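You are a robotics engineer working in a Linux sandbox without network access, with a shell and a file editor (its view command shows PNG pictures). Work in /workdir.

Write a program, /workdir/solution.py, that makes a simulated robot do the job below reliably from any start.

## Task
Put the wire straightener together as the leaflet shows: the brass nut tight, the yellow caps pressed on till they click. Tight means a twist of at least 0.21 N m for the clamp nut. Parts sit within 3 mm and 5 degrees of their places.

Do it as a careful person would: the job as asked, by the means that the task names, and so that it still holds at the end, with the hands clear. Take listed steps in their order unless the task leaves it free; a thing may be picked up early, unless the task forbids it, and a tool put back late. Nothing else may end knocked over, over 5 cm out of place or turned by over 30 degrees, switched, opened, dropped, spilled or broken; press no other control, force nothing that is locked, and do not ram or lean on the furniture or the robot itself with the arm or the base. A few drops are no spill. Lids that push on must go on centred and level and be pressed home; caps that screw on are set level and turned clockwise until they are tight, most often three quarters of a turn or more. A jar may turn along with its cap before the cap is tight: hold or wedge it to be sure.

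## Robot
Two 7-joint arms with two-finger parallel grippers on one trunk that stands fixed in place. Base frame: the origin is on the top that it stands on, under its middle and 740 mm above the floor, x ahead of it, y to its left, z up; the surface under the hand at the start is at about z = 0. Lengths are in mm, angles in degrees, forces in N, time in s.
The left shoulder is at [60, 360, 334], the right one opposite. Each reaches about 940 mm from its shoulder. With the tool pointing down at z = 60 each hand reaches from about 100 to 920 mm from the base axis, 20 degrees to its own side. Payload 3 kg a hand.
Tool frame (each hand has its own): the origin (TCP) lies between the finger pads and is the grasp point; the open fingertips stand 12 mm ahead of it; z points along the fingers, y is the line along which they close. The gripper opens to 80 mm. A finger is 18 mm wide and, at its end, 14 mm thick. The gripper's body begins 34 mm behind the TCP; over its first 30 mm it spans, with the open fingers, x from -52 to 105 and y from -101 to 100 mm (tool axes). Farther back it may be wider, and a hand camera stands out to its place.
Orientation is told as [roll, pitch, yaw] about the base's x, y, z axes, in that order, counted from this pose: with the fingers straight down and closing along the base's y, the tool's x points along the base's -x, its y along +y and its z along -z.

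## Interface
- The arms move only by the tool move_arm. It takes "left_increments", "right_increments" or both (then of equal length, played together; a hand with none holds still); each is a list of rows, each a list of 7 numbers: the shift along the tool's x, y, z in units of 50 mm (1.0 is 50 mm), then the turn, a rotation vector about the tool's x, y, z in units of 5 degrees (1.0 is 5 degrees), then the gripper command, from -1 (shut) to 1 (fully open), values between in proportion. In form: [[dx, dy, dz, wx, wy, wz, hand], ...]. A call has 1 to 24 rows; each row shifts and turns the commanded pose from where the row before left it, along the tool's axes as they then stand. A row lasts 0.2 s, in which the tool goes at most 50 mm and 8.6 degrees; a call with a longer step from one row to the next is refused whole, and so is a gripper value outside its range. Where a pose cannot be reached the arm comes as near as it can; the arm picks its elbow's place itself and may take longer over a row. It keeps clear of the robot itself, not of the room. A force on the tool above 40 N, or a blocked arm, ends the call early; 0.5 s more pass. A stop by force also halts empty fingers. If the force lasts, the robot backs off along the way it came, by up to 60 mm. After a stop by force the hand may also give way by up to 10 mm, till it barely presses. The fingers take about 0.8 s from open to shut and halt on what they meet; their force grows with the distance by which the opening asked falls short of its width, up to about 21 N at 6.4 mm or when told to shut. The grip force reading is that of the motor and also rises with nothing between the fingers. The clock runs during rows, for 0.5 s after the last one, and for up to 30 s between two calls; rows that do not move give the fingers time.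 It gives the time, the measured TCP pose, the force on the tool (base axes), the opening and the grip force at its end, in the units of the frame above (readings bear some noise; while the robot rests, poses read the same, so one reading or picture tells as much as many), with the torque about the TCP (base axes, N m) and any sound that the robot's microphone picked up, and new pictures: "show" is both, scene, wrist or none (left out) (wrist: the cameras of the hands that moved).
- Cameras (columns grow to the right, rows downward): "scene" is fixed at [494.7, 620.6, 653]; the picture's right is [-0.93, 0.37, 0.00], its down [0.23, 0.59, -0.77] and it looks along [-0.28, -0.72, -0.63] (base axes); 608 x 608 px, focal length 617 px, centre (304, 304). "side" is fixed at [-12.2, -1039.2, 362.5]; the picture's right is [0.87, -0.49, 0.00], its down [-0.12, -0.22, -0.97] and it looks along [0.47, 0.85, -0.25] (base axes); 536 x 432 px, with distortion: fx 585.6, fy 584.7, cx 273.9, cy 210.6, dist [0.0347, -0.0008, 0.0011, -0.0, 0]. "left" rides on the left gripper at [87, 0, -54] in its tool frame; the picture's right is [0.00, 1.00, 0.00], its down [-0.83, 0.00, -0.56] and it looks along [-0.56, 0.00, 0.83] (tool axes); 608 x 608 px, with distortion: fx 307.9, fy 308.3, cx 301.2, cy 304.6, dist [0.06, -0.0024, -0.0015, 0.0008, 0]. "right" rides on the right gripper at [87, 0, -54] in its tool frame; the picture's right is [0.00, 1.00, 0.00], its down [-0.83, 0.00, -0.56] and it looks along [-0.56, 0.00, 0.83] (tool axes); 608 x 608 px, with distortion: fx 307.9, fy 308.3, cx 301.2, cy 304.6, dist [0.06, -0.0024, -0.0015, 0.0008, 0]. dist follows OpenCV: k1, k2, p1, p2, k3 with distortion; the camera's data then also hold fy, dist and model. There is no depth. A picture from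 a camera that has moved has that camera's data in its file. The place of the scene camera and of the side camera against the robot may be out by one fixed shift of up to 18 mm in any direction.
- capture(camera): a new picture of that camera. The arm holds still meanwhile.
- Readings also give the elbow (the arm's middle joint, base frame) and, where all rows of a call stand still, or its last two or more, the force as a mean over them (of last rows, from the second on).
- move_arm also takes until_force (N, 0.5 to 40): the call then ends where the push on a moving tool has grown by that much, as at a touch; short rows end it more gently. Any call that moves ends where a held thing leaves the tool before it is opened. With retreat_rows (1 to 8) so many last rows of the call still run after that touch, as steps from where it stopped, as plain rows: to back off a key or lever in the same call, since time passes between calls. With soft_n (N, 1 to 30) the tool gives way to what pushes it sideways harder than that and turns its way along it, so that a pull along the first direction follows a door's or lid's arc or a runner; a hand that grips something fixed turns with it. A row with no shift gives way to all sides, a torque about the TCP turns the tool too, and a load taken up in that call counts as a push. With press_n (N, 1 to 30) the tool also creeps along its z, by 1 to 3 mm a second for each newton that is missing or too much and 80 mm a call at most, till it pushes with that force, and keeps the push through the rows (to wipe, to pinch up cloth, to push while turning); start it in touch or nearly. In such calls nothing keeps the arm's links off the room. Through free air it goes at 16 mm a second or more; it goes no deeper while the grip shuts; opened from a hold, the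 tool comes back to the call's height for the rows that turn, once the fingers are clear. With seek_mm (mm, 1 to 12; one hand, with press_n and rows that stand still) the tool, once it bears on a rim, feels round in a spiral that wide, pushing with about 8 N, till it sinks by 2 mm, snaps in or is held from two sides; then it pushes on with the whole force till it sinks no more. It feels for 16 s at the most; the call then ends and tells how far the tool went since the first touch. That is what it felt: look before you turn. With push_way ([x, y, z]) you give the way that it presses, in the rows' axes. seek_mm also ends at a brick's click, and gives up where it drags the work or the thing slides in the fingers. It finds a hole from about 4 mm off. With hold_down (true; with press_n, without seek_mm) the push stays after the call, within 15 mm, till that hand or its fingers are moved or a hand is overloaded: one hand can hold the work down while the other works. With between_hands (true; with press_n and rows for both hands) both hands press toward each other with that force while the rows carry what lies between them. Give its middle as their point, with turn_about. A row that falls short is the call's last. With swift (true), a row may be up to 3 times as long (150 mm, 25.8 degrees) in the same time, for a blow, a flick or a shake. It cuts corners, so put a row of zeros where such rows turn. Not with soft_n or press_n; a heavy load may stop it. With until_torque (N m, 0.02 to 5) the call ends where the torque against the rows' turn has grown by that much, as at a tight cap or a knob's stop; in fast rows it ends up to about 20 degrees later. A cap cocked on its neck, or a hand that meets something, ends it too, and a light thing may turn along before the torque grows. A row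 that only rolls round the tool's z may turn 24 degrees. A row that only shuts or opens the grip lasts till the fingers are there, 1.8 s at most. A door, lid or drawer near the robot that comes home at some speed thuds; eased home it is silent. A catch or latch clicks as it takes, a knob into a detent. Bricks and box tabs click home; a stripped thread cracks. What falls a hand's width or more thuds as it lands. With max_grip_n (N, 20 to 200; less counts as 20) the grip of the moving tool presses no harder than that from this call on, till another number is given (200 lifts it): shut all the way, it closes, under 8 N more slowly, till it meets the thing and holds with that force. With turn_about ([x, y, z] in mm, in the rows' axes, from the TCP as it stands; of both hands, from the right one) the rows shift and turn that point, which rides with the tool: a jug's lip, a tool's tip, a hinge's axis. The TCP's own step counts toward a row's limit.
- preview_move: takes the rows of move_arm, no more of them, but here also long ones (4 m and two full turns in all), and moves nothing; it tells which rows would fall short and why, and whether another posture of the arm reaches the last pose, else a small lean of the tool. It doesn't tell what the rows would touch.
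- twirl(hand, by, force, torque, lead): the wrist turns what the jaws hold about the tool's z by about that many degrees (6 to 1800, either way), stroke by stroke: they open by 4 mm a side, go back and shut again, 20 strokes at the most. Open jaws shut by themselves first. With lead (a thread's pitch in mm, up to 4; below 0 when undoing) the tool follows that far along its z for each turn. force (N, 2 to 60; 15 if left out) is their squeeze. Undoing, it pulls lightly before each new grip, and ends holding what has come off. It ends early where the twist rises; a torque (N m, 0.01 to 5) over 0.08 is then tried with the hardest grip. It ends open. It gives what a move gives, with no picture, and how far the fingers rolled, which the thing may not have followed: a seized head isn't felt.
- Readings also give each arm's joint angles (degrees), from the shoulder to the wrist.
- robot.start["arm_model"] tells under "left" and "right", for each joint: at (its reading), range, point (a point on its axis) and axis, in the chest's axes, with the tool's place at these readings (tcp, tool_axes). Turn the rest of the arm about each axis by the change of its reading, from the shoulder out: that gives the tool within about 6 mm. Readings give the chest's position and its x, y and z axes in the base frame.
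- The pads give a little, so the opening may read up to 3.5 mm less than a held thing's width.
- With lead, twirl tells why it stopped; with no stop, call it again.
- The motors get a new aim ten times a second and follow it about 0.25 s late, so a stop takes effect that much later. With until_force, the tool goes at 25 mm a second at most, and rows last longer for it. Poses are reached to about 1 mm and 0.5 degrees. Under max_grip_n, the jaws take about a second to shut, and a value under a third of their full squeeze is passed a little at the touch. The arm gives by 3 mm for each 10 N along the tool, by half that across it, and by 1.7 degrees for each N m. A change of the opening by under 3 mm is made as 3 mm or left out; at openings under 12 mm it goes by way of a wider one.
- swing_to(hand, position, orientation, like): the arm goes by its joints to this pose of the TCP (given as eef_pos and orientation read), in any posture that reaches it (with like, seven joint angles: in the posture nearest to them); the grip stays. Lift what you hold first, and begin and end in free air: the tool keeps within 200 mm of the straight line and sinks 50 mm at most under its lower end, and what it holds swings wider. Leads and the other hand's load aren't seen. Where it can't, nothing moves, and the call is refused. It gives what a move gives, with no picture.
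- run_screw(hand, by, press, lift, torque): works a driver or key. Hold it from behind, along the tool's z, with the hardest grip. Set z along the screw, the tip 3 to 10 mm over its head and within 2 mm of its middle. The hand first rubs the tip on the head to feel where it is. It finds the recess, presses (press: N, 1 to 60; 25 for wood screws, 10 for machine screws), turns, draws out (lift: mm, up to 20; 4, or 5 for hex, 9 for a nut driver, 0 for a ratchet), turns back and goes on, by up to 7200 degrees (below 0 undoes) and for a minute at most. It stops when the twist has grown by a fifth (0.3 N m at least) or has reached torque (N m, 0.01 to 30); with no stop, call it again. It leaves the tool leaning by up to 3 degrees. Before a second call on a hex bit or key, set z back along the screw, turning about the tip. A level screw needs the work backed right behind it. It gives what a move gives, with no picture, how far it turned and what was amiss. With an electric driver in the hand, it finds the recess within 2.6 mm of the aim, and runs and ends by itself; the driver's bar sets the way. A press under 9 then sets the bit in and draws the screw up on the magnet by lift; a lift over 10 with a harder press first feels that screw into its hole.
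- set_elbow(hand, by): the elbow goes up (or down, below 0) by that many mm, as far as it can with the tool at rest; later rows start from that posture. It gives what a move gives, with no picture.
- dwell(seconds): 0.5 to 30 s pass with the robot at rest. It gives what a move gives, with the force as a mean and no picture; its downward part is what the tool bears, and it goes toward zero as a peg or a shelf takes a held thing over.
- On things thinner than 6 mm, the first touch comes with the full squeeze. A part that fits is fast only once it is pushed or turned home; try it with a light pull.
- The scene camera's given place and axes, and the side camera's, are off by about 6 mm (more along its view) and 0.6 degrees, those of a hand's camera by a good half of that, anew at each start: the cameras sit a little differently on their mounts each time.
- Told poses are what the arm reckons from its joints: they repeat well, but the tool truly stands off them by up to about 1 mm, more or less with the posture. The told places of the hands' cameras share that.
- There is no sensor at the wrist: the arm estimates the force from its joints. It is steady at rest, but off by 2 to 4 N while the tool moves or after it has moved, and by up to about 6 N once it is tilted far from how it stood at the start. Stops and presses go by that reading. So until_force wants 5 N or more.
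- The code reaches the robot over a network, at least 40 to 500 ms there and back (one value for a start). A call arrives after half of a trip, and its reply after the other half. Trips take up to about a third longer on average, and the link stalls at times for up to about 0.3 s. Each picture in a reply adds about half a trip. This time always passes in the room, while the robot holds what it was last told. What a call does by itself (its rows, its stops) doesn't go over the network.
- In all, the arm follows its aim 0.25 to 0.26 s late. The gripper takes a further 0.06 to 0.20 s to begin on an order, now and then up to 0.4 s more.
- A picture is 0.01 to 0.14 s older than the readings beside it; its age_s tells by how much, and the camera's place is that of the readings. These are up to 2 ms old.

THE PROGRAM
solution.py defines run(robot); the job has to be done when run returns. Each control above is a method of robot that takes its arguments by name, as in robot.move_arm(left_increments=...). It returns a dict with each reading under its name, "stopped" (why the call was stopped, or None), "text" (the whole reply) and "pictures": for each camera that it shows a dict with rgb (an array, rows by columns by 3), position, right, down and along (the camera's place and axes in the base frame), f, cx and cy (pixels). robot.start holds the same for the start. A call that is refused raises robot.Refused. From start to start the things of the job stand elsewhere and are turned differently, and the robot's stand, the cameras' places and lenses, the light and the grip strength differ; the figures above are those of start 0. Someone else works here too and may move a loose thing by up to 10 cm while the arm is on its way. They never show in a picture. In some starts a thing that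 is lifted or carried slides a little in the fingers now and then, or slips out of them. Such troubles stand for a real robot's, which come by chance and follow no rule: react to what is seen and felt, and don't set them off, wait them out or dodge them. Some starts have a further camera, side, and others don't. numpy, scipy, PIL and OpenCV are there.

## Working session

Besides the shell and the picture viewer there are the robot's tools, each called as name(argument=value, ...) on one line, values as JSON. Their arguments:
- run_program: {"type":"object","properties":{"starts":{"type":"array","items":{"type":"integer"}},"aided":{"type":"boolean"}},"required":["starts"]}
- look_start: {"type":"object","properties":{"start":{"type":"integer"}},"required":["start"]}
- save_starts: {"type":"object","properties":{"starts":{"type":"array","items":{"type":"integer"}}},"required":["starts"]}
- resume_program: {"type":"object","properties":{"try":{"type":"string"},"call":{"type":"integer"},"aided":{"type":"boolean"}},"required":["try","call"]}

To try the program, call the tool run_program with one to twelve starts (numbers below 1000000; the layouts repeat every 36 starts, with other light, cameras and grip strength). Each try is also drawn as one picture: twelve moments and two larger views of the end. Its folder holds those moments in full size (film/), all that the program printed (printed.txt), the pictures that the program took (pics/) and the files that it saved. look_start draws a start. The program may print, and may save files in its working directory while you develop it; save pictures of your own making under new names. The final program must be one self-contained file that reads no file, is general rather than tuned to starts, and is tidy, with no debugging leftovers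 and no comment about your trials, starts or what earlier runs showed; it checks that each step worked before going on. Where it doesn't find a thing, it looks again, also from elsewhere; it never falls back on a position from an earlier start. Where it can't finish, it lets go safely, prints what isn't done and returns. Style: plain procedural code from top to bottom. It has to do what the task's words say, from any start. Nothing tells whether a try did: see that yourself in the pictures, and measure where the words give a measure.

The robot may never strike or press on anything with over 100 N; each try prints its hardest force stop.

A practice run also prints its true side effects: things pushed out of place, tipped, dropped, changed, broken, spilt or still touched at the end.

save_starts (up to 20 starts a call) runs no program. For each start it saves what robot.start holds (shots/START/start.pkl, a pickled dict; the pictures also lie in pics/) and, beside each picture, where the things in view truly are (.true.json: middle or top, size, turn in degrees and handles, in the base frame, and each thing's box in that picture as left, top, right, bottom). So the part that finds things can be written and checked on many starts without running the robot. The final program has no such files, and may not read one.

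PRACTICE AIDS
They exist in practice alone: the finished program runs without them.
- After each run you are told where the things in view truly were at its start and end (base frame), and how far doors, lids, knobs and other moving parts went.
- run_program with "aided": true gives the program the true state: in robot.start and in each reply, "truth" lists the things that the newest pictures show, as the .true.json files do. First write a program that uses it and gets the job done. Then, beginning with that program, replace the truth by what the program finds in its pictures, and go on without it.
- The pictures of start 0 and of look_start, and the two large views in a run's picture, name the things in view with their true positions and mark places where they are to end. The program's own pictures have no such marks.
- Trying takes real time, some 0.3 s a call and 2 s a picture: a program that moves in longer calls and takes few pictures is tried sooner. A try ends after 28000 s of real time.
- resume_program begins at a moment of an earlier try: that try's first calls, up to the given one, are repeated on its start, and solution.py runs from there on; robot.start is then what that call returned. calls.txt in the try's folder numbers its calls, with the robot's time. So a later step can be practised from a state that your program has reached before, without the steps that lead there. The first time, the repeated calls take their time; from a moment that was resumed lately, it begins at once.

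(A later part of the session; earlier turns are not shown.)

View /tmp/m94.png

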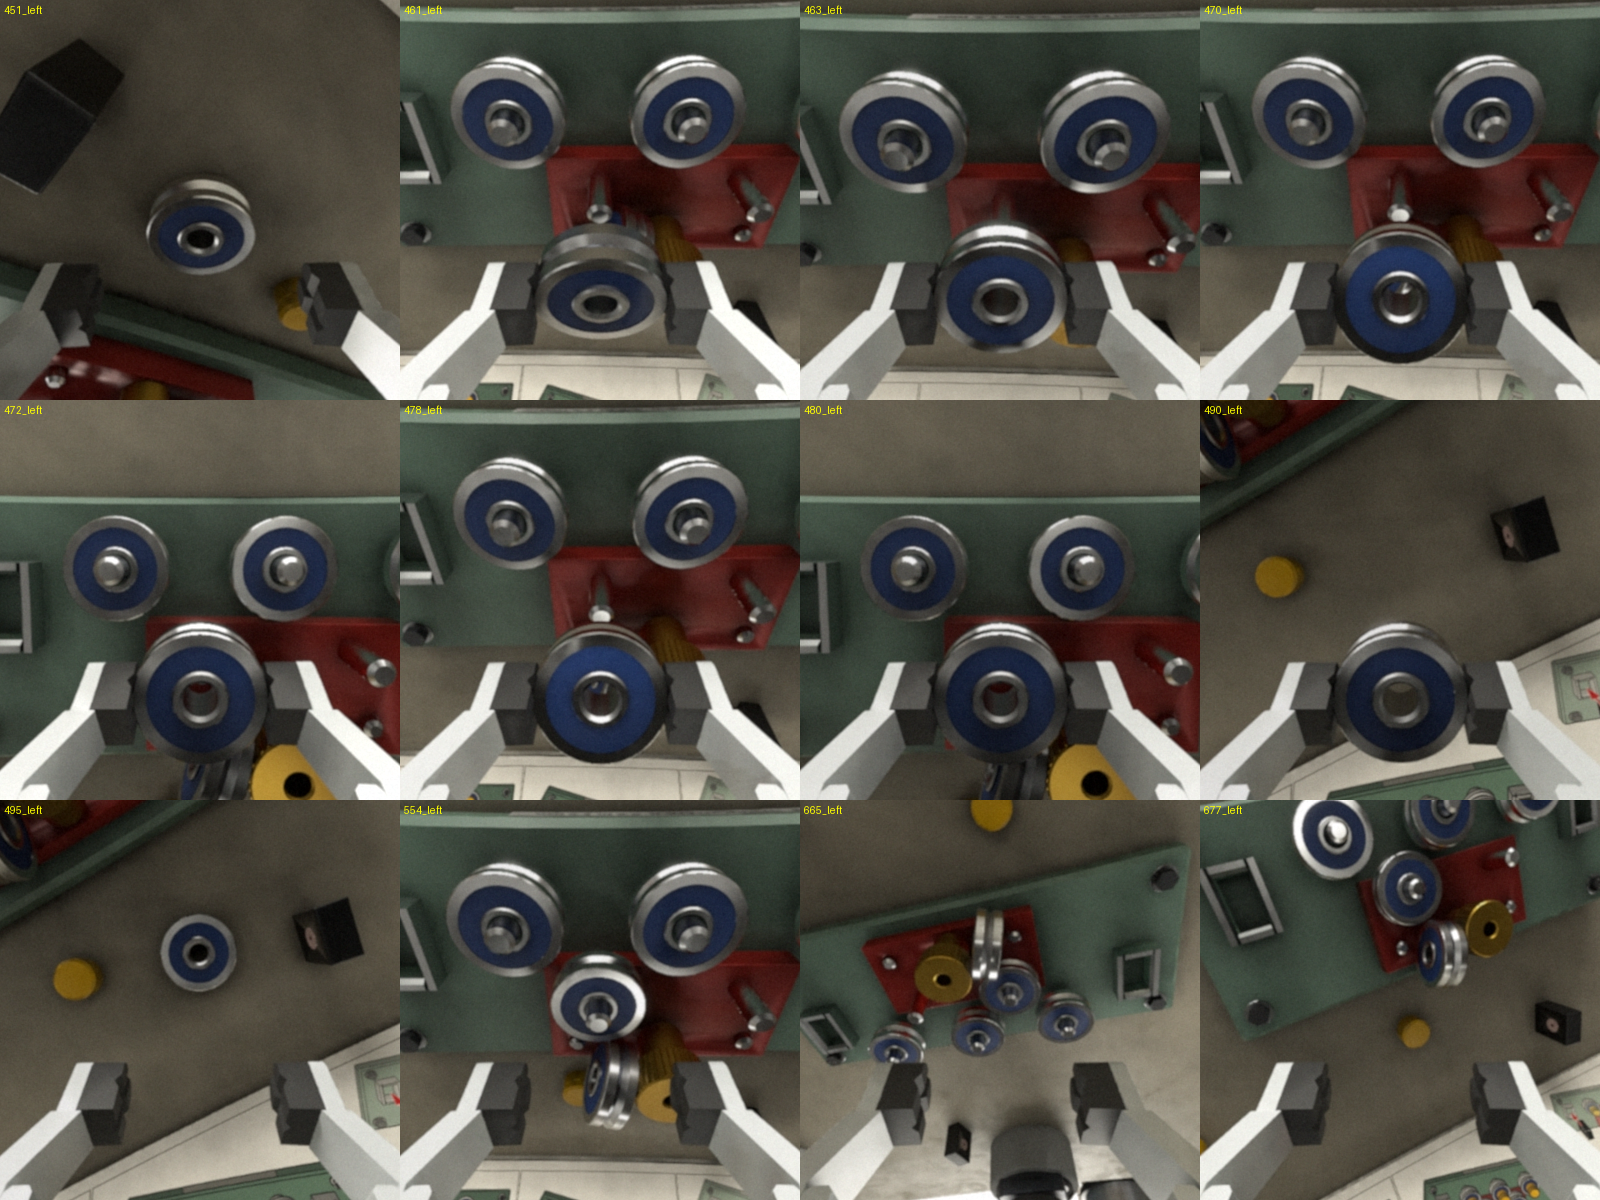

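```bash
cd /workdir && cat src/40_find.py
```

```text
# ---------------------------------------------------------------- finding things

SAME_COLOUR = (["slide"], ["cap", "nut"], ["roller"], ["guide"])


def coloured(view, kind):
    """The pixels that have the colour of that kind of thing."""
    r, g, b = np.moveaxis(view.rgb, -1, 0)
    if kind == "plate":
        return (g > 1.1 * r) & (g > 1.06 * b)
    if kind == "slide":
        return (g < 0.55 * r) & (r > 45)
    if kind == "roller":
        return (b > 1.2 * g) & (b > 1.2 * r) & (b > 40)
    if kind == "guide":
        return (np.maximum(r, b) < 52) | ((r < 92) & (b > 0.9 * r) & (b < 1.15 * r) & (g < 1.1 * r))
    return (b < 0.58 * g) & (g > 0.55 * r) & (r > 50)


def patches(mask, least):
    """The convex hulls of a mask's patches, as pixels."""
    contours = cv2.findContours(mask.astype(np.uint8), cv2.RETR_EXTERNAL, cv2.CHAIN_APPROX_SIMPLE)[0]
    return [cv2.convexHull(c)[:, 0] for c in contours if cv2.contourArea(c) >= least]


def overlap(view, hull, corners):
    """The common part of a patch and a convex body's outline, as a share of both together."""
    a, b = hull.astype(np.float32), cv2.convexHull(project(view, corners).astype(np.float32))
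    common = cv2.intersectConvexConvex(a, b)[0]
    return common / (cv2.contourArea(a) + cv2.contourArea(b) - common)


def rectangle(view, hull, z):
    """The middle, the heading of the short side and the sides of a patch that lies at height z."""
    (x, y), (a, b), yaw = cv2.minAreaRect(on_level(view, hull, z)[:, :2].astype(np.float32))
    return x, y, yaw + 90 * (a > b), min(a, b), max(a, b)


def find_leaflet(views):
    """Tries the leaflet's outline all over the table for the place where it is bright inside and dark outside."""
    def border(inset):
        slant = np.hypot(LEAFLET_RUN, LEAFLET_HEIGHT)
        across, up = LEAFLET_HALF_WIDTH - inset, slant - inset
        face = np.vstack([grid([inset, up], np.linspace(-180, 180, 7)),
                          grid(np.linspace(30, 270, 6), [-across, across])])
        return np.c_[face[:, 0] * LEAFLET_RUN / slant, face[:, 1], face[:, 0] * LEAFLET_HEIGHT / slant]

    places = grid(np.arange(340, 700, 9), np.arange(-400, 400, 9), [0])
    brightness = [np.where(view.hidden, np.nan, view.rgb[..., 0]) for view in views]
    best, leaflet = 300, None
    for yaw in range(-27, 28, 3):
        score = 0
        for view, image in zip(views, brightness):
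            borders = (places[:, None] + apply(frame(yaw=yaw), border(inset)) for inset in (10, -10))
            inner, outer = (read_at(image, project(view, points), np.nan) for points in borders)
            score += np.nansum(np.clip(np.minimum(inner - outer, inner - TABLE_COLOUR[0]), -30, 30), 1)
        if score.max() > best:
            best, leaflet = score.max(), frame(*places[score.argmax()], yaw)
    if leaflet is None:
        return None
    fits = [fit(view, SHAPES["leaflet"], leaflet, [6, 6, 0, 0, 0, 2], [8, 5, 4]) for view in views]
    return max(fits, key=lambda f: f[1])[0]


def leaflet_mask(view):
    corners = np.vstack([grid([-3, LEAFLET_DEPTH], [-1, 1], [0]), grid([LEAFLET_RUN], [-1, 1], [LEAFLET_HEIGHT])])
    corners[:, 1] *= LEAFLET_HALF_WIDTH
    corners = apply(S.leaflet, corners)
    edges = np.vstack([np.linspace(a, b, 12) for a in corners for b in corners])
    return cover(view, np.zeros_like(view.hidden), edges, 2)


def find_plate(views):
    best, plate = 0.3, None
    for view in views:
        for hull in patches(coloured(view, "plate") & ~(view.hidden | leaflet_mask(view)).astype(bool), 1500):
            x, y, yaw, short, long = rectangle(view, hull, PLATE_TOP)
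            if abs(short - 130) < 20 and abs(long - 303) < 20:
                for turn in (0, 180):
                    pose, share = fit(view, SHAPES["plate"], frame(x, y, 0, yaw + turn), [5, 5, 3, 0, 0, 2], [6, 4, 2])
                    if share > best:
                        best, plate = share, pose
    return plate


def body(part):
    """The corners of what shows as one patch of the part's colour."""
    own = lathed((14.95, 15.87)) if part.kind == "roller" else SOLID[part.kind]
    return apply(own_frame(part), own)


def over_plate(points):
    return (np.abs(apply(np.linalg.inv(S.plate), points)[..., :2]) < [62.5, 150]).all(-1)


def guesses(view, hull, kind, lie):
    """Parts that lie on the table in this way and would show much like the patch, the likeliest first."""
    part = new_part(kind, np.eye(4), lie)
    corners = body(part)
    middle = (corners.min(0) + corners.max(0)) / 2
    moments = cv2.moments(hull)
    centre = np.array([moments["m10"], moments["m01"]]) / moments["m00"]
    if any(over_plate(on_level(view, centre, middle[2] + z)[0]) for z in (0, PLATE_TOP)):
        return []
    x, y, _ = on_level(view, centre, middle[2])[0]
    if kind == "slide":
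        yaws = rectangle(view, hull, middle[2])[2] + np.array([0, 180])
    else:
        yaws = np.arange(0, 360 / len(turns_of(part)), 20)
    poses = [frame(x, y, 0, yaw) @ frame(*-middle[:2]) for yaw in yaws]
    rated = sorted(((overlap(view, hull, apply(pose, corners)), pose) for pose in poses), key=lambda r: -r[0])
    return [new_part(kind, pose, lie) for share, pose in rated[:6] if share > 0.42]


def rate(view, hull, part):
    """Fits a guess to the picture and scores it; tells how much speaks for it, with its marks and what is known."""
    turn = 10 * (len(turns_of(part)) <= 2)
    part.pose, share = fit(view, shape_of(view, part, part.pose), part.pose, [3, 3, 0, 0, 0, turn], [5, 3, 2])
    part.score = share * overlap(view, hull, apply(part.pose, body(part)))
    points, normals, edges = find_edges(view, marks_of(view, part, part.pose), part.pose, 2)
    misses = ((project(view, apply(part.pose, points)) - edges) * normals).sum(1)
    marked = (np.abs(misses) < 1.5).sum() / max(len(misses), 8)
    known = any(apart(part.pose, p.pose) < 18 and alike(part, p) for p in S.loose)
    far = np.linalg.norm(camera_of(view)[:3, 3] - part.pose[:3, 3]) > 380
    if part.score < (0.45 if part.lie == UPRIGHT else 0.4) or (part.lie == UPTURNED and marked < 0.4 and not known):
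        return 0.0
    belief = (0.35 if far else 0.12) if known else 0 if part.lie == UPRIGHT else -0.4 if far else -0.1
    return part.score + 0.45 * marked + belief


def identify(view, hull, kinds):
    """The part that explains a patch best, if any does."""
    best, found = 0.3, None
    lies = [(kind, lie) for kind in kinds for lie in [UPRIGHT] + FALLEN[kind]]
    for kind, lie in sorted(lies, key=lambda entry: on_its_side(entry[1])):
        parts = [new_part(kind, p.pose, lie) for p in S.loose
                 if (p.kind, p.lie) == (kind, lie) and overlap(view, hull, apply(p.pose, body(p))) > 0.42]
        if not (on_its_side(lie) and found and found.score > 0.85):
            parts += guesses(view, hull, kind, lie)
        for part in parts:
            merit = rate(view, hull, part)
            if merit > best:
                best, found = merit, part
    return found


def out_of_sight(view, parts):
    """The pixels that the robot, the leaflet, the plate's sockets and these parts take up."""
    taken = view.hidden | leaflet_mask(view)
    taken[[0, -1]] = taken[:, [0, -1]] = 1
    for part in parts:
        cover(view, taken, apply(part.pose, body(part)), 4)
    for x, y in SOCKETS:
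        cover(view, taken, apply(S.plate, grid([x - 19, x + 19], [y - 13, y + 13], [PLATE_TOP, 28])), 1)
    return taken


def sightings(view, taken):
    """The loose parts that a picture shows whole."""
    rim = cv2.dilate(taken, np.ones((3, 3), np.uint8))
    eye = camera_of(view)[:3, 3]
    found = []
    for kinds in SAME_COLOUR:
        for hull in patches(coloured(view, kinds[0]) & (taken == 0), 25):
            x, y, _ = on_level(view, hull.mean(0), 10)[0]
            steep = np.hypot(x - eye[0], y - eye[1]) < 2.8 * eye[2]
            if steep and -50 < x < 720 and abs(y) < 850 and not rim[hull[:, 1], hull[:, 0]].any():
                part = identify(view, hull, kinds)
                if part and all(apart(part.pose, other.pose) > 20 for other in found + S.refuted):
                    found.append(part)
    return found


def missing(kind):
    """How many parts of the kind are neither fitted nor in a hand nor known to lie about."""
    return COUNT[kind] - sum(part.kind == kind for part in S.loose + S.fitted + S.held)


def forget(part):
    S.loose = [p for p in S.loose if p is not part]


def take_stock(view):
    """Brings the list of loose parts up to date with a picture; only a steep view shows that one is gone."""
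    taken = out_of_sight(view, S.fitted)
    seen = sightings(view, taken)
    for part in list(S.loose):
        twin = next((s for s in seen if apart(s.pose, part.pose) < 18), None)
        if twin:
            seen = [s for s in seen if s is not twin]
            if twin.score > (0.45 if twin.kind == part.kind else part.score):
                vars(part).update(vars(twin))
            continue
        place = cover(view, np.zeros_like(taken), apply(part.pose, body(part))) > 0
        in_sight = place.any() and not taken[place].any() and shape_of(view, part, part.pose)
        if in_sight and coloured(view, part.kind)[place].mean() < 0.1:
            part.score = 0.0
            if apart(part.pose, camera_of(view)) < 1.4 * camera_of(view)[2, 3]:
                forget(part)
    for part in seen:
        S.loose.append(part)
        if missing(part.kind) < 0:
            forget(min((p for p in S.loose if p.kind == part.kind), key=lambda p: p.score))


def unexplained(view, kind):
    """Rates pixels: 1 where they have the kind's colour but show no known part, 0 where one could hide, else -1."""
    kinds = next(kinds for kinds in SAME_COLOUR if kind in kinds)
    taken = out_of_sight(view, [part for part in S.loose + S.fitted if part.kind in kinds])
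    hiding = np.zeros_like(taken)
    for part in S.loose + S.fitted:
        cover(view, hiding, apply(part.pose, solid_of(part)))
    r, g, b = np.moveaxis(view.rgb, -1, 0)
    shadow = (kind == "guide") & ((g > 1.08 * r + 2) | (b > 1.15 * r + 2) | (r > 1.25 * g + 3))
    return np.where(taken, 0.0, np.where(coloured(view, kind) & ~shadow, 1.0, hiding - 1.0))


def best_fit(points, votes, corner, step, places):
    """The pose, bred from these places, in which the points lie on many votes and show broadly; and their mean vote."""
    turns = Rotation.from_quat(S.random.normal(size=(len(places), 4)))
    for spread in np.geomspace(1, 0.06, 24):
        places = places + S.random.normal(0, 6 * spread, places.shape)
        turns = Rotation.from_rotvec(S.random.normal(0, 0.4 * spread, places.shape)) * turns
        clouds = points @ turns.as_matrix().transpose(0, 2, 1)
        backing = map_coordinates(votes, ((clouds + places[:, None] - corner) / step).T, order=1, cval=-1).mean(0)
        breadth = np.linalg.det(clouds.transpose(0, 2, 1)[:, :2] @ clouds[..., :2]) ** 0.15
        best = np.repeat(np.argsort(-backing * breadth)[:len(places) // 10], 10)
        places, turns = places[best], turns[best]
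    return places[0], turns[0], backing[best[0]]


def part_askew(kind, pose):
    """The part whose own frame has this pose."""
    _, pitch, spin = Rotation.from_matrix(pose[:3, :3]).as_euler("ZYZ", degrees=True)
    part = new_part(kind, pose, (spin, pitch))
    part.pose = pose @ np.linalg.inv(own_frame(part))
    return part


def studs_up(views, slide):
    """Measures a slide that lies askew by its edges, which also tell on which side its studs are."""
    middle = slide.pose @ own_frame(slide) @ frame(z=6)
    starts = [middle @ frame(pitch=180 * (middle[2, 2] < 0)) @ frame(z=-6, yaw=yaw) for yaw in (0, 180)]
    fits = [fit(view, SHAPES["slide"], start, [3, 3, 3, 4, 4, 3], [12, 7, 4, 2]) for view in views for start in starts]
    print('    studs up', np.round([f[1] for f in fits], 2)) #D
    return part_askew("slide", max(fits, key=lambda f: f[1])[0])


def find_stray(views, kind, corner, far_corner, step, least):
    """The part, turned in any way within a box, that unexplained pixels back best, if so many pictures back it."""
    axes = [np.arange(a, b, step) for a, b in zip(corner, far_corner)]
    points = grid(*axes)
    votes = sum(read_at(unexplained(view, kind), project(view, points), 0) for view in views)
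    floor = PLATE_TOP * over_plate(points)
    for solid in [solid for part in S.fitted for solid in part_blocks(part)]:
        floor = np.maximum(floor, solid[6] * (beside(points, solid) < 0))
    votes = np.where((points[:, 2] > floor - 2) & (points[:, 2] < 75), votes, -len(views))
    if votes.max() < least:
        return None
    corners = body(new_part(kind, np.eye(4)))
    middle = corners.mean(0)
    a, b = S.random.choice(corners - middle, (2, 200))
    along, outward = S.random.random((2, 200, 1))
    inner = 0.8 * a if kind == "roller" else (a + along * (b - a)) * outward ** 0.25
    places = S.random.choice(points[votes >= 0.7 * votes.max()], 1500)
    place, turn, backing = best_fit(inner, votes.reshape([len(axis) for axis in axes]), corner, step, places)
    pose = nudge(np.r_[place, turn.as_rotvec(degrees=True)])
    part = part_askew(kind, pose @ frame(pitch=180 * (kind == "roller" and pose[2, 2] < 0)) @ frame(*-middle))
    part.score = backing / len(views)
    return part if backing >= least else None
```

```bash
cd /workdir && cat src/60_plan.py; cat dev/off.py; sed -n 1,200p dev/wrap.py
```

```text
# ---------------------------------------------------------------- planning

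CARRY_HEIGHT = 78.0
RELAY_COST = 150.0
LEANS = (0, 14, 22, 29, 35)


def tip_depth(lean):
    """How far the fingertips reach below the TCP."""
    return 12 * np.cos(np.radians(lean)) + 9 * np.sin(np.radians(abs(lean)))


def new_grip(pose, across, turns, cost=0.0):
    """The tool's pose as seen from a part's, the width between the fingers, and the turns that it may be given."""
    return SimpleNamespace(pose=pose, width=float(across), turns=turns, cost=cost)


def grips_of(part, lean=0, rough=False):
    """Ways to hold a part. Rough ones do for moving it out of a tight place, but not for fitting it."""
    length, across, top = np.ptp(solid_of(part), axis=0)
    floor = 2.0
    if part.kind == "slide":
        studs = apply(own_frame(part), grid([-17], [-32, 32], [31 if is_stray(part) else 28]))
        floor = studs[:, 2].min() - 13.5
        sides = [] if is_stray(part) else [(*studs.mean(0), yaw, 74) for yaw in (0, 180)]
        if rough:
            level = [yaw for yaw in range(0, 360, 30) if abs(np.sin(np.radians(yaw))) * part.lie[1] < 6]
            sides += [(*stud, yaw, 10) for stud in studs for yaw in level]
    elif is_stray(part):
        floor -= part.pose[2, 3]
        sides = [(0, 0, top / 2 + above, yaw, np.ptp(solid_of(part) @ frame(yaw=yaw)[:3, 1]))
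                 for yaw in range(0, 180, 15) for above in (3, 8, 12, 16)]
    elif on_its_side(part.lie):
        sides = [(0, 0, top / 2 + 4, yaw, length if yaw % 180 else across) for yaw in (0, 90, 180, 270)]
    elif part.kind == "guide":
        sides = [(0, 0, 30, 90, 16), (0, 0, 30, 0, 28)]
        if rough:
            sides += [(0, 0, 30, yaw, 27) for yaw in (65, 115)]
    else:
        z = {"nut": 31 if part.lie == UPRIGHT else 16, "roller": 14, "cap": 16.5}[part.kind]
        sides = [(x, 0, z, 0, across) for x in ((0, -4, 4) if rough else (0,))]
    lowest = floor + tip_depth(lean) - 6 * np.cos(np.radians(lean))
    return [new_grip(frame(x, y, max(z - 6, lowest), yaw, -lean) @ frame(z=6) @ DOWN, size, turns_of(part),
                     (4 * z + 2 * size) * is_stray(part)) for x, y, z, yaw, size in sides if size < 75]


def turnovers(part):
    """Pairs of grips: to take a fallen part leaning one way, and to put it down leaning the other."""
    held = apply(own_frame(part), np.array([0, 0, {"nut": 28, "roller": 8, "cap": 7.5, "guide": 18}[part.kind]]))
    solid = solid_of(part) - held
    pairs = []
    for yaw, before, after in ((180, 32, -48), (0, 48, -32)):
        height = -apply(frame(pitch=after - before), solid)[:, 2].min()
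        back = max(0, *((2 + tip_depth(lean) - z) / np.cos(np.radians(lean))
                        for z, lean in ((held[2], before), (height, after))))
        tool, across = frame(z=back, yaw=yaw) @ DOWN, np.ptp(solid[:, 1])
        pairs.append((new_grip(frame(*held, pitch=before) @ tool, across, turns_of(part)),
                      new_grip(frame(z=height, pitch=after) @ tool, across, (0,))))
    return pairs


def hand_room(tools, opening, blocks):
    balls = place_balls(tools, hand_balls(opening)).reshape(-1, 4)
    return min(gap_to_blocks(balls, blocks), gap_to_leaflet(balls) - 6, gap_to_trunk(balls) - S.wariness)


def postures_along(hand, q, tools):
    """The postures in which the tool passes these poses, as far as it gets."""
    path = []
    for tool in tools:
        q, there = inverse(hand, q, tool, rounds=8)
        if not there[0]:
            break
        path.append(q[0])


def best_way(hand, pose, grip, gaps, but=None):
    """The easiest straight way down to a grip on a part at this pose, with the jaws wider by one of the gaps."""
    x, y = pose[:2, 3] - S.model[hand]["point"][0][:2]
    if np.hypot(x, y) > 830:
        return None
    blocks = obstacles(but)
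    heights = np.linspace(0, max(30, CARRY_HEIGHT - pose[2, 3]), 7) / -grip.pose[2, 2]
    options = []
    for turn in grip.turns:
        tool = pose @ frame(yaw=turn) @ grip.pose
        line = np.array([tool @ frame(z=-h) for h in heights])
        for gap in gaps:
            room = hand_room(line, grip.width + gap, blocks)
            if room > 1.2:
                wrist = wrap(yaw_of(tool) - np.degrees(np.arctan2(y, x)))
                cost = 3 * (gaps[0] - gap) + 60 / min(room, 12) + abs(wrist) / 20 + S.random.random() * S.whim
                cost += grip.cost
                options.append(SimpleNamespace(cost=cost, turn=turn, line=line, opening=grip.width + gap))
                break
    ways = []
    for way in sorted(options, key=lambda option: option.cost):
        for q in postures(hand, way.line[0])[:3]:
            path = postures_along(hand, q, way.line)
            if len(path) >= 6 and not shunned(hand, path[-1]):
                balls = hand_balls(way.opening)
                things, robot, table = arm_gaps(hand, path, balls[balls[:, 3] > 7.5], blocks, PARKED)
                if min(things, table) > 1 and robot > -1:
                    way.q, way.cost = path[-1], way.cost + awkwardness(hand, path).max() + max(0, 50 - robot) / 3
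                    ways.append(way)
                    break
        if len(ways) == 3:
            break
    return min(ways, key=lambda w: w.cost, default=None)


def way_to_take(hand, part, grip):
    gaps = [gap for gap in (24, 14, 8) if grip.width + gap <= 80] or [80 - grip.width]
    return best_way(hand, part.pose, grip, gaps, part)


def way_to_put(hand, pose, grip, but=None):
    return best_way(hand, pose, grip, (6,), but)


def plans_for(parts, endings):
    """Ways to take one of the parts with a hand and a grip with which it can be fitted."""
    plans = []
    for hand, grip, put in endings:
        for part in parts:
            way = part.lie == UPRIGHT and way_to_take(hand, part, grip)
            if way:
                cost = way.cost + put.cost + 10 * (np.abs(joints(hand) - PARKED).max() < 8)
                plans.append(SimpleNamespace(cost=cost, hand=hand, part=part, grip=grip, take=way, put=put, seat=True))
    return plans


def free_spots(part):
    """Places on the table with much room round them, the most central first."""
    blocks = obstacles(part)
    reach = 65 if part.kind == "slide" else 22
    spots = []
    for x, y in grid(np.arange(140, 520, 20), np.arange(-420, 421, 20)):
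        ball = np.array([[x, y, 0, reach]])
        room = min(gap_to_blocks(ball, blocks), gap_to_leaflet(ball) - 30, gap_to_trunk(ball) - 60)
        if room > 8:
            spots.append((np.hypot(x - 330, y) / 12 - min(room, 30), x, y))
    return [(x, y) for _, x, y in sorted(spots)]


def can_go_on(part, endings):
    """Whether a part could be fitted from where it stands, or turned over from where it lies."""
    if not is_fallen(part):
        return not endings or any(plan.cost < RELAY_COST for plan in plans_for([part], endings))
    ways = (way_to_take(hand, part, grip) for grip, _ in turnovers(part) for hand in HANDS)
    return any(way and way.cost < 90 for way in ways)


def way_to_spot(hand, part, grip, lie=UPRIGHT, endings=()):
    """An easy way to put a part down on a free place from which the work can go on, once it lies there as told."""
    grip = new_grip(grip.pose, grip.width, (0,))
    for x, y in free_spots(part)[:80:4]:
        ways = [(way_to_put(hand, frame(x, y, 0, yaw), grip, part), yaw) for yaw in range(0, 360, 30)]
        for way, yaw in sorted((w for w in ways if w[0] and w[0].cost < 90), key=lambda w: w[0].cost):
            there = new_part(part.kind, frame(x, y, 0, yaw), lie)
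            if can_go_on(there, endings):
                return way
            if len(turns_of(there)) > 2:
                break
    return None


def relay_for(parts, endings=()):
    """A way to move one of the parts to a free place; a fallen one is turned toward upright if there is room."""
    stages = [[(part, first, last, UPRIGHT if on_its_side(part.lie) else FALLEN[part.kind][0])
               for part in filter(is_fallen, parts) for first, last in turnovers(part)]]
    for lean in LEANS:
        stages.append([(part, grip, grip, part.lie) for part in parts for grip in grips_of(part, lean, True)])
    for stage in stages:
        takes = [(way_to_take(hand, *entry[:2]), hand, *entry) for entry in stage for hand in HANDS]
        for way, hand, part, first, last, lie in sorted((t for t in takes if t[0]), key=lambda t: t[0].cost)[:6]:
            put = way_to_spot(hand, part, last, lie, endings)
            if put:
                return SimpleNamespace(cost=way.cost + put.cost + RELAY_COST, hand=hand, part=part, grip=first,
                                       take=way, put=put, seat=False)
    return None


def clear_round(parts):
    """A way to move a neighbour of these parts to a free place."""
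    return relay_for([p for p in S.loose if any(0 < apart(p.pose, part.pose) < 130 for part in parts)])


def make_plan(kind, seat):
    """Which part to take with which hand, and where to bring it: to its seat or first to a free place."""
    strays = list(filter(is_stray, S.loose))
    if strays:
        return relay_for(strays) or clear_round(strays)
    parts = [part for part in S.loose if part.kind == kind]
    seated = new_part(kind, S.plate @ seat)
    endings = [(hand, grip, way_to_put(hand, seated.pose, grip)) for hand in HANDS for grip in grips_of(seated)]
    endings = [ending for ending in endings if ending[2]]
    plans = plans_for(parts, endings)
    if endings and min((plan.cost for plan in plans), default=np.inf) > RELAY_COST + 40:
        plans += filter(None, [relay_for(parts, endings)])
    return min(plans, key=lambda plan: plan.cost, default=None) or clear_round(parts if endings else [seated])
import sys; sys.path.insert(0,'dev')
import pickle, glob, json, time
from v import *
from prog import *
import prog
np.set_printoptions(precision=2,suppress=True,linewidth=170)
class Fake:
    pass
def unpng(p):
    q=dict(p); q['rgb']=cv2.imdecode(p['png'],1); return q
def setup(run):
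    L=load(run); st=dict(L[0][2]); st['pictures']={}
    for h in HANDS:
        j=json.load(open(f'runs/{run}/pics/000_{h}.json')); st['pictures'][h]=j
    R=Fake(); R.start=st; begin(R); return L,R
def views(run):
    L,R=setup(run); out=[]; notes=[]
    for i,(name,kw,r) in enumerate(L[1:],1):
        if name=='note': notes.append(kw); continue
        if name=='capture':
            h=kw['camera']
            if h not in HANDS: continue
            R.capture=lambda camera,r=r:{'pictures':{camera:unpng(r['pictures'][camera])}}
            v=look(h); v.i=i; v.reading=S.reading; v.notes=notes; notes=[]; out.append(v)
        elif isinstance(r,dict) and 'left_eef_pos' in r: S.reading=r
    return out
def truth(run):
    n=int(run.split('start')[1])%36
    return pickle.load(open('dev/lay.pkl','rb'))[n]
def img(v,mask=False):
    im=np.clip(v.rgb,0,255).astype(np.uint8).copy()
    if mask:
        c,_=cv2.findContours(v.hidden,cv2.RETR_LIST,cv2.CHAIN_APPROX_NONE); cv2.drawContours(im,c,-1,(255,0,0),1)
    return im
def draw(v,items,s=1,box=None,mask=False,reach=2):
    im=img(v,mask); U=[]
    if s!=1: im=cv2.resize(im,None,fx=s,fy=s,interpolation=cv2.INTER_CUBIC)
    for shape,pose in items:
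        if isinstance(shape,str): shape=SHAPES[shape]
        P,N,E=find_edges(v,shape,pose,reach); u=project(v,apply(pose,P)); U.append(u)
        ok=np.abs(((u-E)*N).sum(1))<1
        for z,o in zip((u+.5)*s,ok): cv2.circle(im,(int(z[0]),int(z[1])),0 if s<3 else 1,(0,255,0) if o else (255,0,255),-1)
    if box:
        c=np.vstack(U).mean(0) if len(np.vstack(U)) else np.array([304,304]); x,y=np.clip(c-box,0,608-2*box).astype(int)*s; im=im[y:y+2*box*s,x:x+2*box*s]
    return im
NAME={'roller slide':'slide','grooved roller':'roller','wire guide':'guide','clamp nut':'nut','stud cap':'cap'}
def tparts(run):
    return [SimpleNamespace(kind=NAME[t['name']],pose=frame(t['centre'][0],t['centre'][1],0,t['yaw']+90*(NAME[t['name']]=='slide'))) for t in truth(run)['things'] if t['name'] in NAME]
def tleaf(run):
    t=[t for t in truth(run)['things'] if t['name']=='leaflet'][0]
    return frame(*t['centre'][:2],0,t['yaw']+90)@frame(-96.5)
def xyy(p): return None if p is None else np.r_[p[:3,3],yaw_of(p)].round(1)
def state(run,label):
    m=[l[1] for l in load(run) if l[0]=='note' and l[1][0]=='state' and l[1][1]==label][0]
    d=pickle.loads(m[3]); vars(S).update(d); return m[2]
def rviews(run,parent,label):
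    """views of a resumed run"""
    L,R=setup('013_start0'); state(parent,label); L=load(run); out=[]
    for i,(name,kw,r) in enumerate(L[1:],1):
        if name=='capture' and kw['camera'] in HANDS:
            R.capture=lambda camera,r=r:{'pictures':{camera:unpng(r['pictures'][camera])}}
            v=look(kw['camera']); v.i=i; v.reading=S.reading; out.append(v)
        elif isinstance(r,dict) and 'left_eef_pos' in r: S.reading=r
    return out
def view_at(run,calls):
    """views of the capture calls with these numbers (as in dbg.txt)"""
    L,R=setup(run); n=0; out={}
    for name,kw,r in L[1:]:
        if name=='note':
            if kw[0]=='state': vars(S).update({k:v for k,v in pickle.loads(kw[3]).items() if k!='reading'})
            continue
        if isinstance(r,str): continue
        n+=1
        if name=='capture':
            if n in calls and kw['camera'] in HANDS:
                R.capture=lambda camera,r=r:{'pictures':{camera:unpng(r['pictures'][camera])}}
                v=look(kw['camera']); v.reading=S.reading; v.mount=dict(S.mount); v.plate=S.plate; v.fitted=list(S.fitted); v.loose=list(S.loose); out[n]=v
        elif 'left_eef_pos' in r: S.reading=r
        if n>=max(calls): break
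    return [out[c] for c in calls]
def use(v): S.reading=v.reading; S.mount=v.mount; S.plate=v.plate; S.fitted=v.fitted; S.loose=v.loose
def rview_all(run,parent):
    """all views of a resumed run, numbered as in dbg.txt, with the state of the parent's survey"""
    L,R=setup(parent); state(parent,'step0'); S.wariness=2
    for p in S.loose: p.lie=UPRIGHT
    n=0; out={}
    for name,kw,r in load(run)[1:]:
        if name=='note' or isinstance(r,str): continue
        n+=1
        if name=='capture' and kw['camera'] in HANDS:
            R.capture=lambda camera,r=r:{'pictures':{camera:unpng(r['pictures'][camera])}}
            v=look(kw['camera']); v.reading=S.reading; out[n]=v
        elif 'left_eef_pos' in r: S.reading=r
    return out


import pickle as _pk, time as _tm, traceback as _tb
_run = run
_LOG = []
class _Spy:
    def __init__(s, r): s.r = r; s.start = r.start; s.Refused = r.Refused
    def __getattr__(s, name):
        def f(**kw):
            try: out = getattr(s.r, name)(**kw)
            except s.r.Refused as e:
                _LOG.append((name, kw, 'REFUSED ' + str(e))); print('   refused', name, str(e)[:100]); raise
            rec = dict(out); rec['pictures'] = {c: {k: v for k, v in p.items() if k != 'rgb'} | {'png': cv2.imencode('.png', p['rgb'])[1]} for c, p in out['pictures'].items()}
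            _LOG.append((name, kw, rec)); return out
        return f
import builtins as _bi
_TXT = []
def print(*a):
    n = sum(1 for l in _LOG if l[0] not in ('note', 'start') and not isinstance(l[2], str))
    _TXT.append('%4d %5.0f ' % (n, S.reading['clock']) + ' '.join(map(str, a))); _note('print', _TXT[-1])
def _note(*a): _LOG.append(('note', a, None))
def _mark(label):
    n = sum(1 for l in _LOG if l[0] not in ('note', 'start') and not isinstance(l[2], str))
    _note('state', label, n, _pk.dumps({k: ({**v, 'pictures': {}} if k == 'reading' else v) for k, v in vars(S).items() if k != 'robot'}))
def _restore(robot):
    import base64, zlib
    vars(S).update(_pk.loads(zlib.decompress(base64.b64decode(_STATE)))); S.robot = robot
def run(robot):
    np.set_printoptions(suppress=True, linewidth=200); t = _tm.time(); c = _tm.process_time()
    _LOG.append(('start', {}, {k: v for k, v in robot.start.items() if k != 'pictures'}))
    try: _run(_Spy(robot))
    finally:
        _pk.dump(_LOG, open('log.pkl', 'wb')); open('dbg.txt', 'w').write('\n'.join(_TXT) + '\n'); _bi.print(_TXT[-1] if _TXT else '', 'real %.0f s, cpu %.0f s' % (_tm.time() - t, _tm.process_time() - c))
```

```bash
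cd /workdir && cat src/50_survey.py; sed -n 95,235p src/30_see.py; ls dev
```

```text
# ---------------------------------------------------------------- surveying

# Poses of the left tool as x, y, z, yaw and pitch; the right one's are mirrored.
OVERVIEWS = [(340, 200, 520, -15, 10), (330, 60, 480, 0, 5), (330, 380, 480, -10, 5)]
SWEEP = [(430, 130, 350, 0, 34), (430, 450, 350, 0, 34)]
WIDER_SWEEP = [(500, 380, 350, 0, 10), (330, 40, 330, 0, 40), (520, 80, 400, 0, 25), (380, 560, 330, 40, 25),
               (400, 250, 250, -90, 25), (400, 250, 250, 90, 25)]


def look_from(hand, x, y, z, yaw, pitch):
    side = SIDE[hand]
    return look(hand) if go_to(hand, frame(x, side * y, z, side * yaw, pitch) @ DOWN) else None


def look_at(hand, place, height, wrist, tilt):
    """A picture of a place from above, with the wrist turned from the arm's bearing and the hand leaning outward."""
    x, y = place[:2, 3] - S.model[hand]["point"][0][:2]
    for further, higher in ((0, 0), (12, 0), (0, 70), (24, 70), (-15, 70)):
        outward = frame(*place[:2, 3], 0, np.degrees(np.arctan2(y, x)), tilt + further)
        if go_to(hand, outward @ frame(yaw=SIDE[hand] * wrist) @ frame(-15, 0, height + higher) @ DOWN):
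            return look(hand)
    return None


def calibration(views):
    """The camera's true seat on the hand, and the plate's pose, that agree best with all these pictures."""
    hand = views[0].hand
    marks = grid([-50, 50], [-120, 0, 120], [PLATE_TOP, 45])
    seen = []
    for view in views:
        pose, share = fit(view, SHAPES["plate"], S.plate, [6, 6, 6, 1, 1, 1], [14, 9, 5, 3, 2])
        if share > 0.4:
            seen.append((view, project(view, apply(pose, marks))))
    mount = S.mount[hand]

    def misses(step):
        S.mount[hand] = mount @ nudge(step[:6])
        points = apply(S.plate @ nudge(step[6:]), marks)
        height = S.plate[2, 3] + step[8]
        return np.r_[np.ravel([project(view, points) - pixels for view, pixels in seen]) / 2,
                     step[:6] / [3, 3, 3, 0.4, 0.4, 0.4], step[6:] / [9, 9, 9, 0.2, 0.2, 2], height]

    step = least_squares(misses, np.zeros(12)).x
    print('   mount', hand, step[:6].round(1), 'rms', round(2 * misses(step)[:-13].std(), 2)) #D
    S.mount[hand], S.plate = mount @ nudge(step[:6]), S.plate @ nudge(step[6:])
    return len(seen) >= 3


def calibrate(hand):
    """Looks at the plate with the hand turned and tilted in several ways."""
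    angles = ((-125, 25), (-125, 0), (-45, 0), (-45, 25), (35, 25), (35, 0))
    views = list(filter(None, [look_at(hand, S.plate, 176, wrist, tilt) for wrist, tilt in angles]))
    return len(views) >= 3 and calibration(views)


def sweep(hand, poses, done=lambda: False):
    """Takes stock from these poses in turn till that is done; returns the pictures."""
    views = []
    for pose in poses:
        view = not done() and look_from(hand, *pose)
        if view:
            take_stock(view)
            views.append(view)
    return views


def survey():
    """Finds the leaflet, the plate and the parts; returns what is amiss, if anything."""
    for hand in HANDS:
        move(hand, raised(tool_pose(hand), max(0, 400 - tool_pose(hand)[2, 3])), 40)
    views = []
    for pose in OVERVIEWS:
        views += filter(None, [look_from(hand, *pose) for hand in HANDS])
        S.leaflet = find_leaflet(views)
        S.plate = None if S.leaflet is None else find_plate(views)
        if S.plate is not None:
            break
    else:
        return "the leaflet and the plate were not both found"
    for hand in HANDS[::-1]:
        if not calibrate(hand):
            return "the plate could not be measured"
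        for view in views:
            if view.hand == hand:
                take_stock(view)
        sweep(hand, SWEEP)
    S.leaflet = next(pose for pose in (find_leaflet(views), S.leaflet) if pose is not None)
    for hand in HANDS:
        sweep(hand, WIDER_SWEEP, lambda: not any(map(missing, COUNT)))
    return None
    table = np.median(view.rgb[row, column] if len(row) > 100 else view.rgb[view.hidden == 0], 0)
    tint = S.tint.setdefault(hand, TABLE_COLOUR / table)
    view.rgb = cv2.GaussianBlur(view.rgb * np.float32(tint * TABLE_COLOUR[1] / (tint * table)[1]), (0, 0), 0.7)
    return view


# ---------------------------------------------------------------- fitting shapes to edges

def slab(half_x, half_y, top, chamfer):
    """A block with chamfered edges."""
    x, y = half_x - chamfer, half_y - chamfer
    return np.vstack([grid([-half_x, half_x], [-y, y], [chamfer, top - chamfer]), grid([-x, x], [-y, y], [top]),
                      grid([-x, x], [-half_y, half_y], [chamfer, top - chamfer])])


# Convex outlines, each with the colour that is stronger inside it than outside and the least step at its edge.
SHAPES = {
    "plate": [(slab(62.5, 150, PLATE_TOP, 3), GREEN, 3)]
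             + [(lathed((51.2, 5), (53, 3.5), at=at), BRIGHT, 8) for at in PLATE_STUDS]
             + [(lathed((26.3, 10), (28, 8.5), at=at), BRIGHT, 8) for at in PLATE_STUDS]
             + [(lathed((30.8, 4), at=at), BRIGHT, 8) for at in PINS[::2]]
             + [(grid([x - 19.5, x + 19.5], [y - 13.5, y + 13.5], [28]), BRIGHT, 8) for x, y in SOCKETS]
             + [(lathed((16.8, 8.3), at=at), BRIGHT, 8) for at in BOLTS],
    "slide": [(slab(29, 56, 12, 0.5), RED, 8)]
             + [(lathed((12, 4.3), at=(16, y)), (-1, 0, 0), 8) for y in (-42, 0, 42)]
             + [(lathed((35.2, 5), (37, 3.5), at=(-17, y)), (0, 1, 0), 8) for y in (-32, 32)],
    "roller": [],
    "cap": [(lathed((1.3, 10.93), (13.5, 10.93), (15, 9.4)), YELLOW, 8)],
    "nut": [(lathed((20, 15.65), (35, 15.65), (36, 14.6)), BRASS, 5), (lathed((0, 11.25), (19, 11.25)), BRASS, 5)],
    "guide": [(grid([-7.7, 7.7], [-13.7, 13.7], [0.6, 34]), DARK, 6)],
    "leaflet": [(np.array([[x, y, z] for x, z in ((0, 2), (LEAFLET_RUN, LEAFLET_HEIGHT))
                           for y in (-LEAFLET_HALF_WIDTH, LEAFLET_HALF_WIDTH)]), BRIGHT, 8)],
}

# Round marks that show only on a face turned to the camera: the face's frame, radius, colour and least step.
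MARKS = {
    "slide": [],
    "roller": [(frame(z=8, pitch=pitch) @ frame(z=z), radius, colour, least) for pitch in (0, 180)
               for z, radius, colour, least in ((6.95, 15.87, BLUE, 5), (7.2, 8.6, YELLOW, 5), (6.9, 5.1, DARK, 8))],
    "cap": [(frame(z=1.1, pitch=180), 5.15, DARK, 8)],
    "nut": [(frame(z=34.8), 4.25, DARK, 8), (frame(z=1, pitch=180), 4.25, DARK, 8)],
    "guide": [(frame(8 * s, 0, 20, pitch=90 * s), 5.6, BRIGHT, 8) for s in (1, -1)],
}


def marks_of(view, part, pose):
    """The outlines of a part's marks that face the camera."""
    shape = []
    for face, radius, colour, least in MARKS[part.kind]:
        face = own_frame(part) @ face
        eye = apply(np.linalg.inv(pose @ face), camera_of(view)[:3, 3])
        if eye[2] > 0.25 * np.linalg.norm(eye):
            shape.append((apply(face, lathed((0, radius))), colour, least))
    return shape


def shape_of(view, part, pose):
    own = own_frame(part)
    return [(apply(own, corners), *edge) for corners, *edge in SHAPES[part.kind]] + marks_of(view, part, pose)


def outline(view, pose, corners):
    """Points a few pixels apart round the outline of a convex body, and the outward directions there."""
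    pixels = project(view, apply(pose, corners))
    a = cv2.convexHull(pixels.astype(np.float32), returnPoints=False)[:, 0]
    b = np.roll(a, -1)
    along = pixels[b] - pixels[a]
    length = np.linalg.norm(along, axis=1)
    ends = np.r_[0, np.cumsum(length)]
    spacing = max(2.5, ends[-1] / 400)
    at = np.arange(spacing / 2, ends[-1], spacing)
    k = np.searchsorted(ends, at) - 1
    t = (at - ends[k]) / length[k]
    clear = (length[k] < 12) | (np.minimum(t, 1 - t) * length[k] > 2.5)
    k, t = k[clear], t[clear, None]
    return corners[a[k]] * (1 - t) + corners[b[k]] * t, np.c_[along[k, 1], -along[k, 0]] / length[k, None]


def screened(view, points):
    """Which of the points lie in or behind the blocks that are taken as screens in this picture."""
    toward = camera_of(view)[:3, 3] - points
    rays = points + np.arange(2, 90, 3)[:, None, None] * toward / np.linalg.norm(toward, axis=1, keepdims=True)
    behind = np.zeros(len(points), bool)
    for solid in view.screens:
        behind |= ((beside(rays, solid) <= 0) & (rays[..., 2] < solid[6])).any(0)
    return behind


def find_edges(view, shape, pose, reach):
    """The outlines' points in sight, their outward directions, and the edge found for each (NaN if none)."""
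    offsets = np.arange(-reach - 1, reach + 1.01, 0.5)
    result = [(np.zeros((0, 3)), np.zeros((0, 2)), np.zeros((0, 2)))]
    shape = [entry for entry in shape if depth(view, apply(pose, entry[0])).min() > 15]
    filled = {colour: np.zeros_like(view.hidden) for _, colour, _ in shape}
    for corners, colour, _ in shape:
        cover(view, filled[colour], apply(pose, corners))
    for corners, colour, least in shape:
        points, normals = outline(view, pose, corners)
        pixels = project(view, apply(pose, points))
        sight = (read_at(view.hidden, pixels, 1) == 0) & (read_at(filled[colour], pixels + 2 * normals, 0) == 0)
        sight &= ~screened(view, apply(pose, points))
        points, normals, pixels = points[sight], normals[sight], pixels[sight]
        lines = pixels[:, None] + offsets[:, None] * normals[:, None]
        lines = np.stack([lines + k * normals[:, None, ::-1] * [1, -1] for k in (-1, 0, 1)])
        profile = sum(weight * map_coordinates(view.rgb[..., c], [lines[..., 1], lines[..., 0]], order=1).mean(0)
                      for c, weight in enumerate(colour) if weight)
        drop = profile[:, :-2] - profile[:, 2:]
        peak = np.argmax(drop[:, 1:-1], 1) + 1
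        before, best, after = (drop[np.arange(len(peak)), peak + i] for i in (-1, 0, 1))
        offset = offsets[peak + 1] + 0.25 * (before - after) / np.minimum(before - 2 * best + after, -1e-6)
        edges = pixels + normals * offset[:, None]
        real = (best > least) & (best >= before) & (best >= after) & (read_at(view.hidden, edges, 1) == 0)
        result.append((points, normals, np.where(real[:, None], edges, np.nan)))
    return [np.concatenate(column) for column in zip(*result)]


def fit(view, shape, pose, doubt, reaches, axes=np.eye(4)):
    """Moves a shape onto the picture's edges; also tells what share of its outline is then matched.

    doubt tells how far the pose may be off along and about each of the axes, which are given in its own frame.
    """
    def moved(step):
        return pose @ axes @ nudge(step * doubt) @ np.linalg.inv(axes)

    def misses(step):
        return ((project(view, apply(moved(step), points[real])) - edges[real]) * normals[real]).sum(1)

    step = np.zeros(6)
    for reach in reaches:
        points, normals, edges = find_edges(view, shape, moved(step), reach)
        real = ~np.isnan(edges[:, 0])
        if real.sum() < 8:
            return pose, 0.0
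        miss = misses(step)
        slope = np.array([misses(step + 1e-3 * unit) - miss for unit in np.eye(6)]).T / 1e-3
        change = np.zeros(6)
        for _ in range(6):
            weight = 1 / (1 + ((miss + slope @ change) / (reach / 5)) ** 2)
            change = -np.linalg.solve((slope.T * weight) @ slope + np.eye(6), slope.T @ (weight * miss) + step)
        step += change
    return moved(step), (np.abs(misses(step)) < 1).sum() / len(real)
a.png
b.png
build.py
c.png
calls.py
cam0.py
capstat.py
cover.py
e1.py
e2.py
e3.py
e4.py
ed.py
fix.py
geo.pkl
geo.py
geo2.py
geo3.py
geo4.py
inhand.py
kin0.py
lay.pkl
lay.py
lib0.py
off.py
ov.py
ov0.png
ov1.png
ov2.png
plan_all.py
prog.py
regress.py
rep.py
rests.py
resume.py
solution_056.py
solution_058.py
src_029
src_033
src_034
src_035
src_046
src_056
src_058
stops.py
strays.pkl
t1.py
t10.py
t2.py
t20.py
t21.py
t22.py
t23.py
t24.py
t25.py
t26.py
t27.py
t28.py
t29.py
t3.py
t30.py
t31.py
t32.py
t33.py
t34.py
t36.py
t4.py
t40.py
t41.py
t42.py
t43.py
t44.py
t5.py
t6.py
t7.py
t8.py
t9.py
tw.py
txt.py
v.py
verdict.py
wrap.py
x1.py
x2.py
x3.py
x4.py
x5.py
x6.py
x7.py
```

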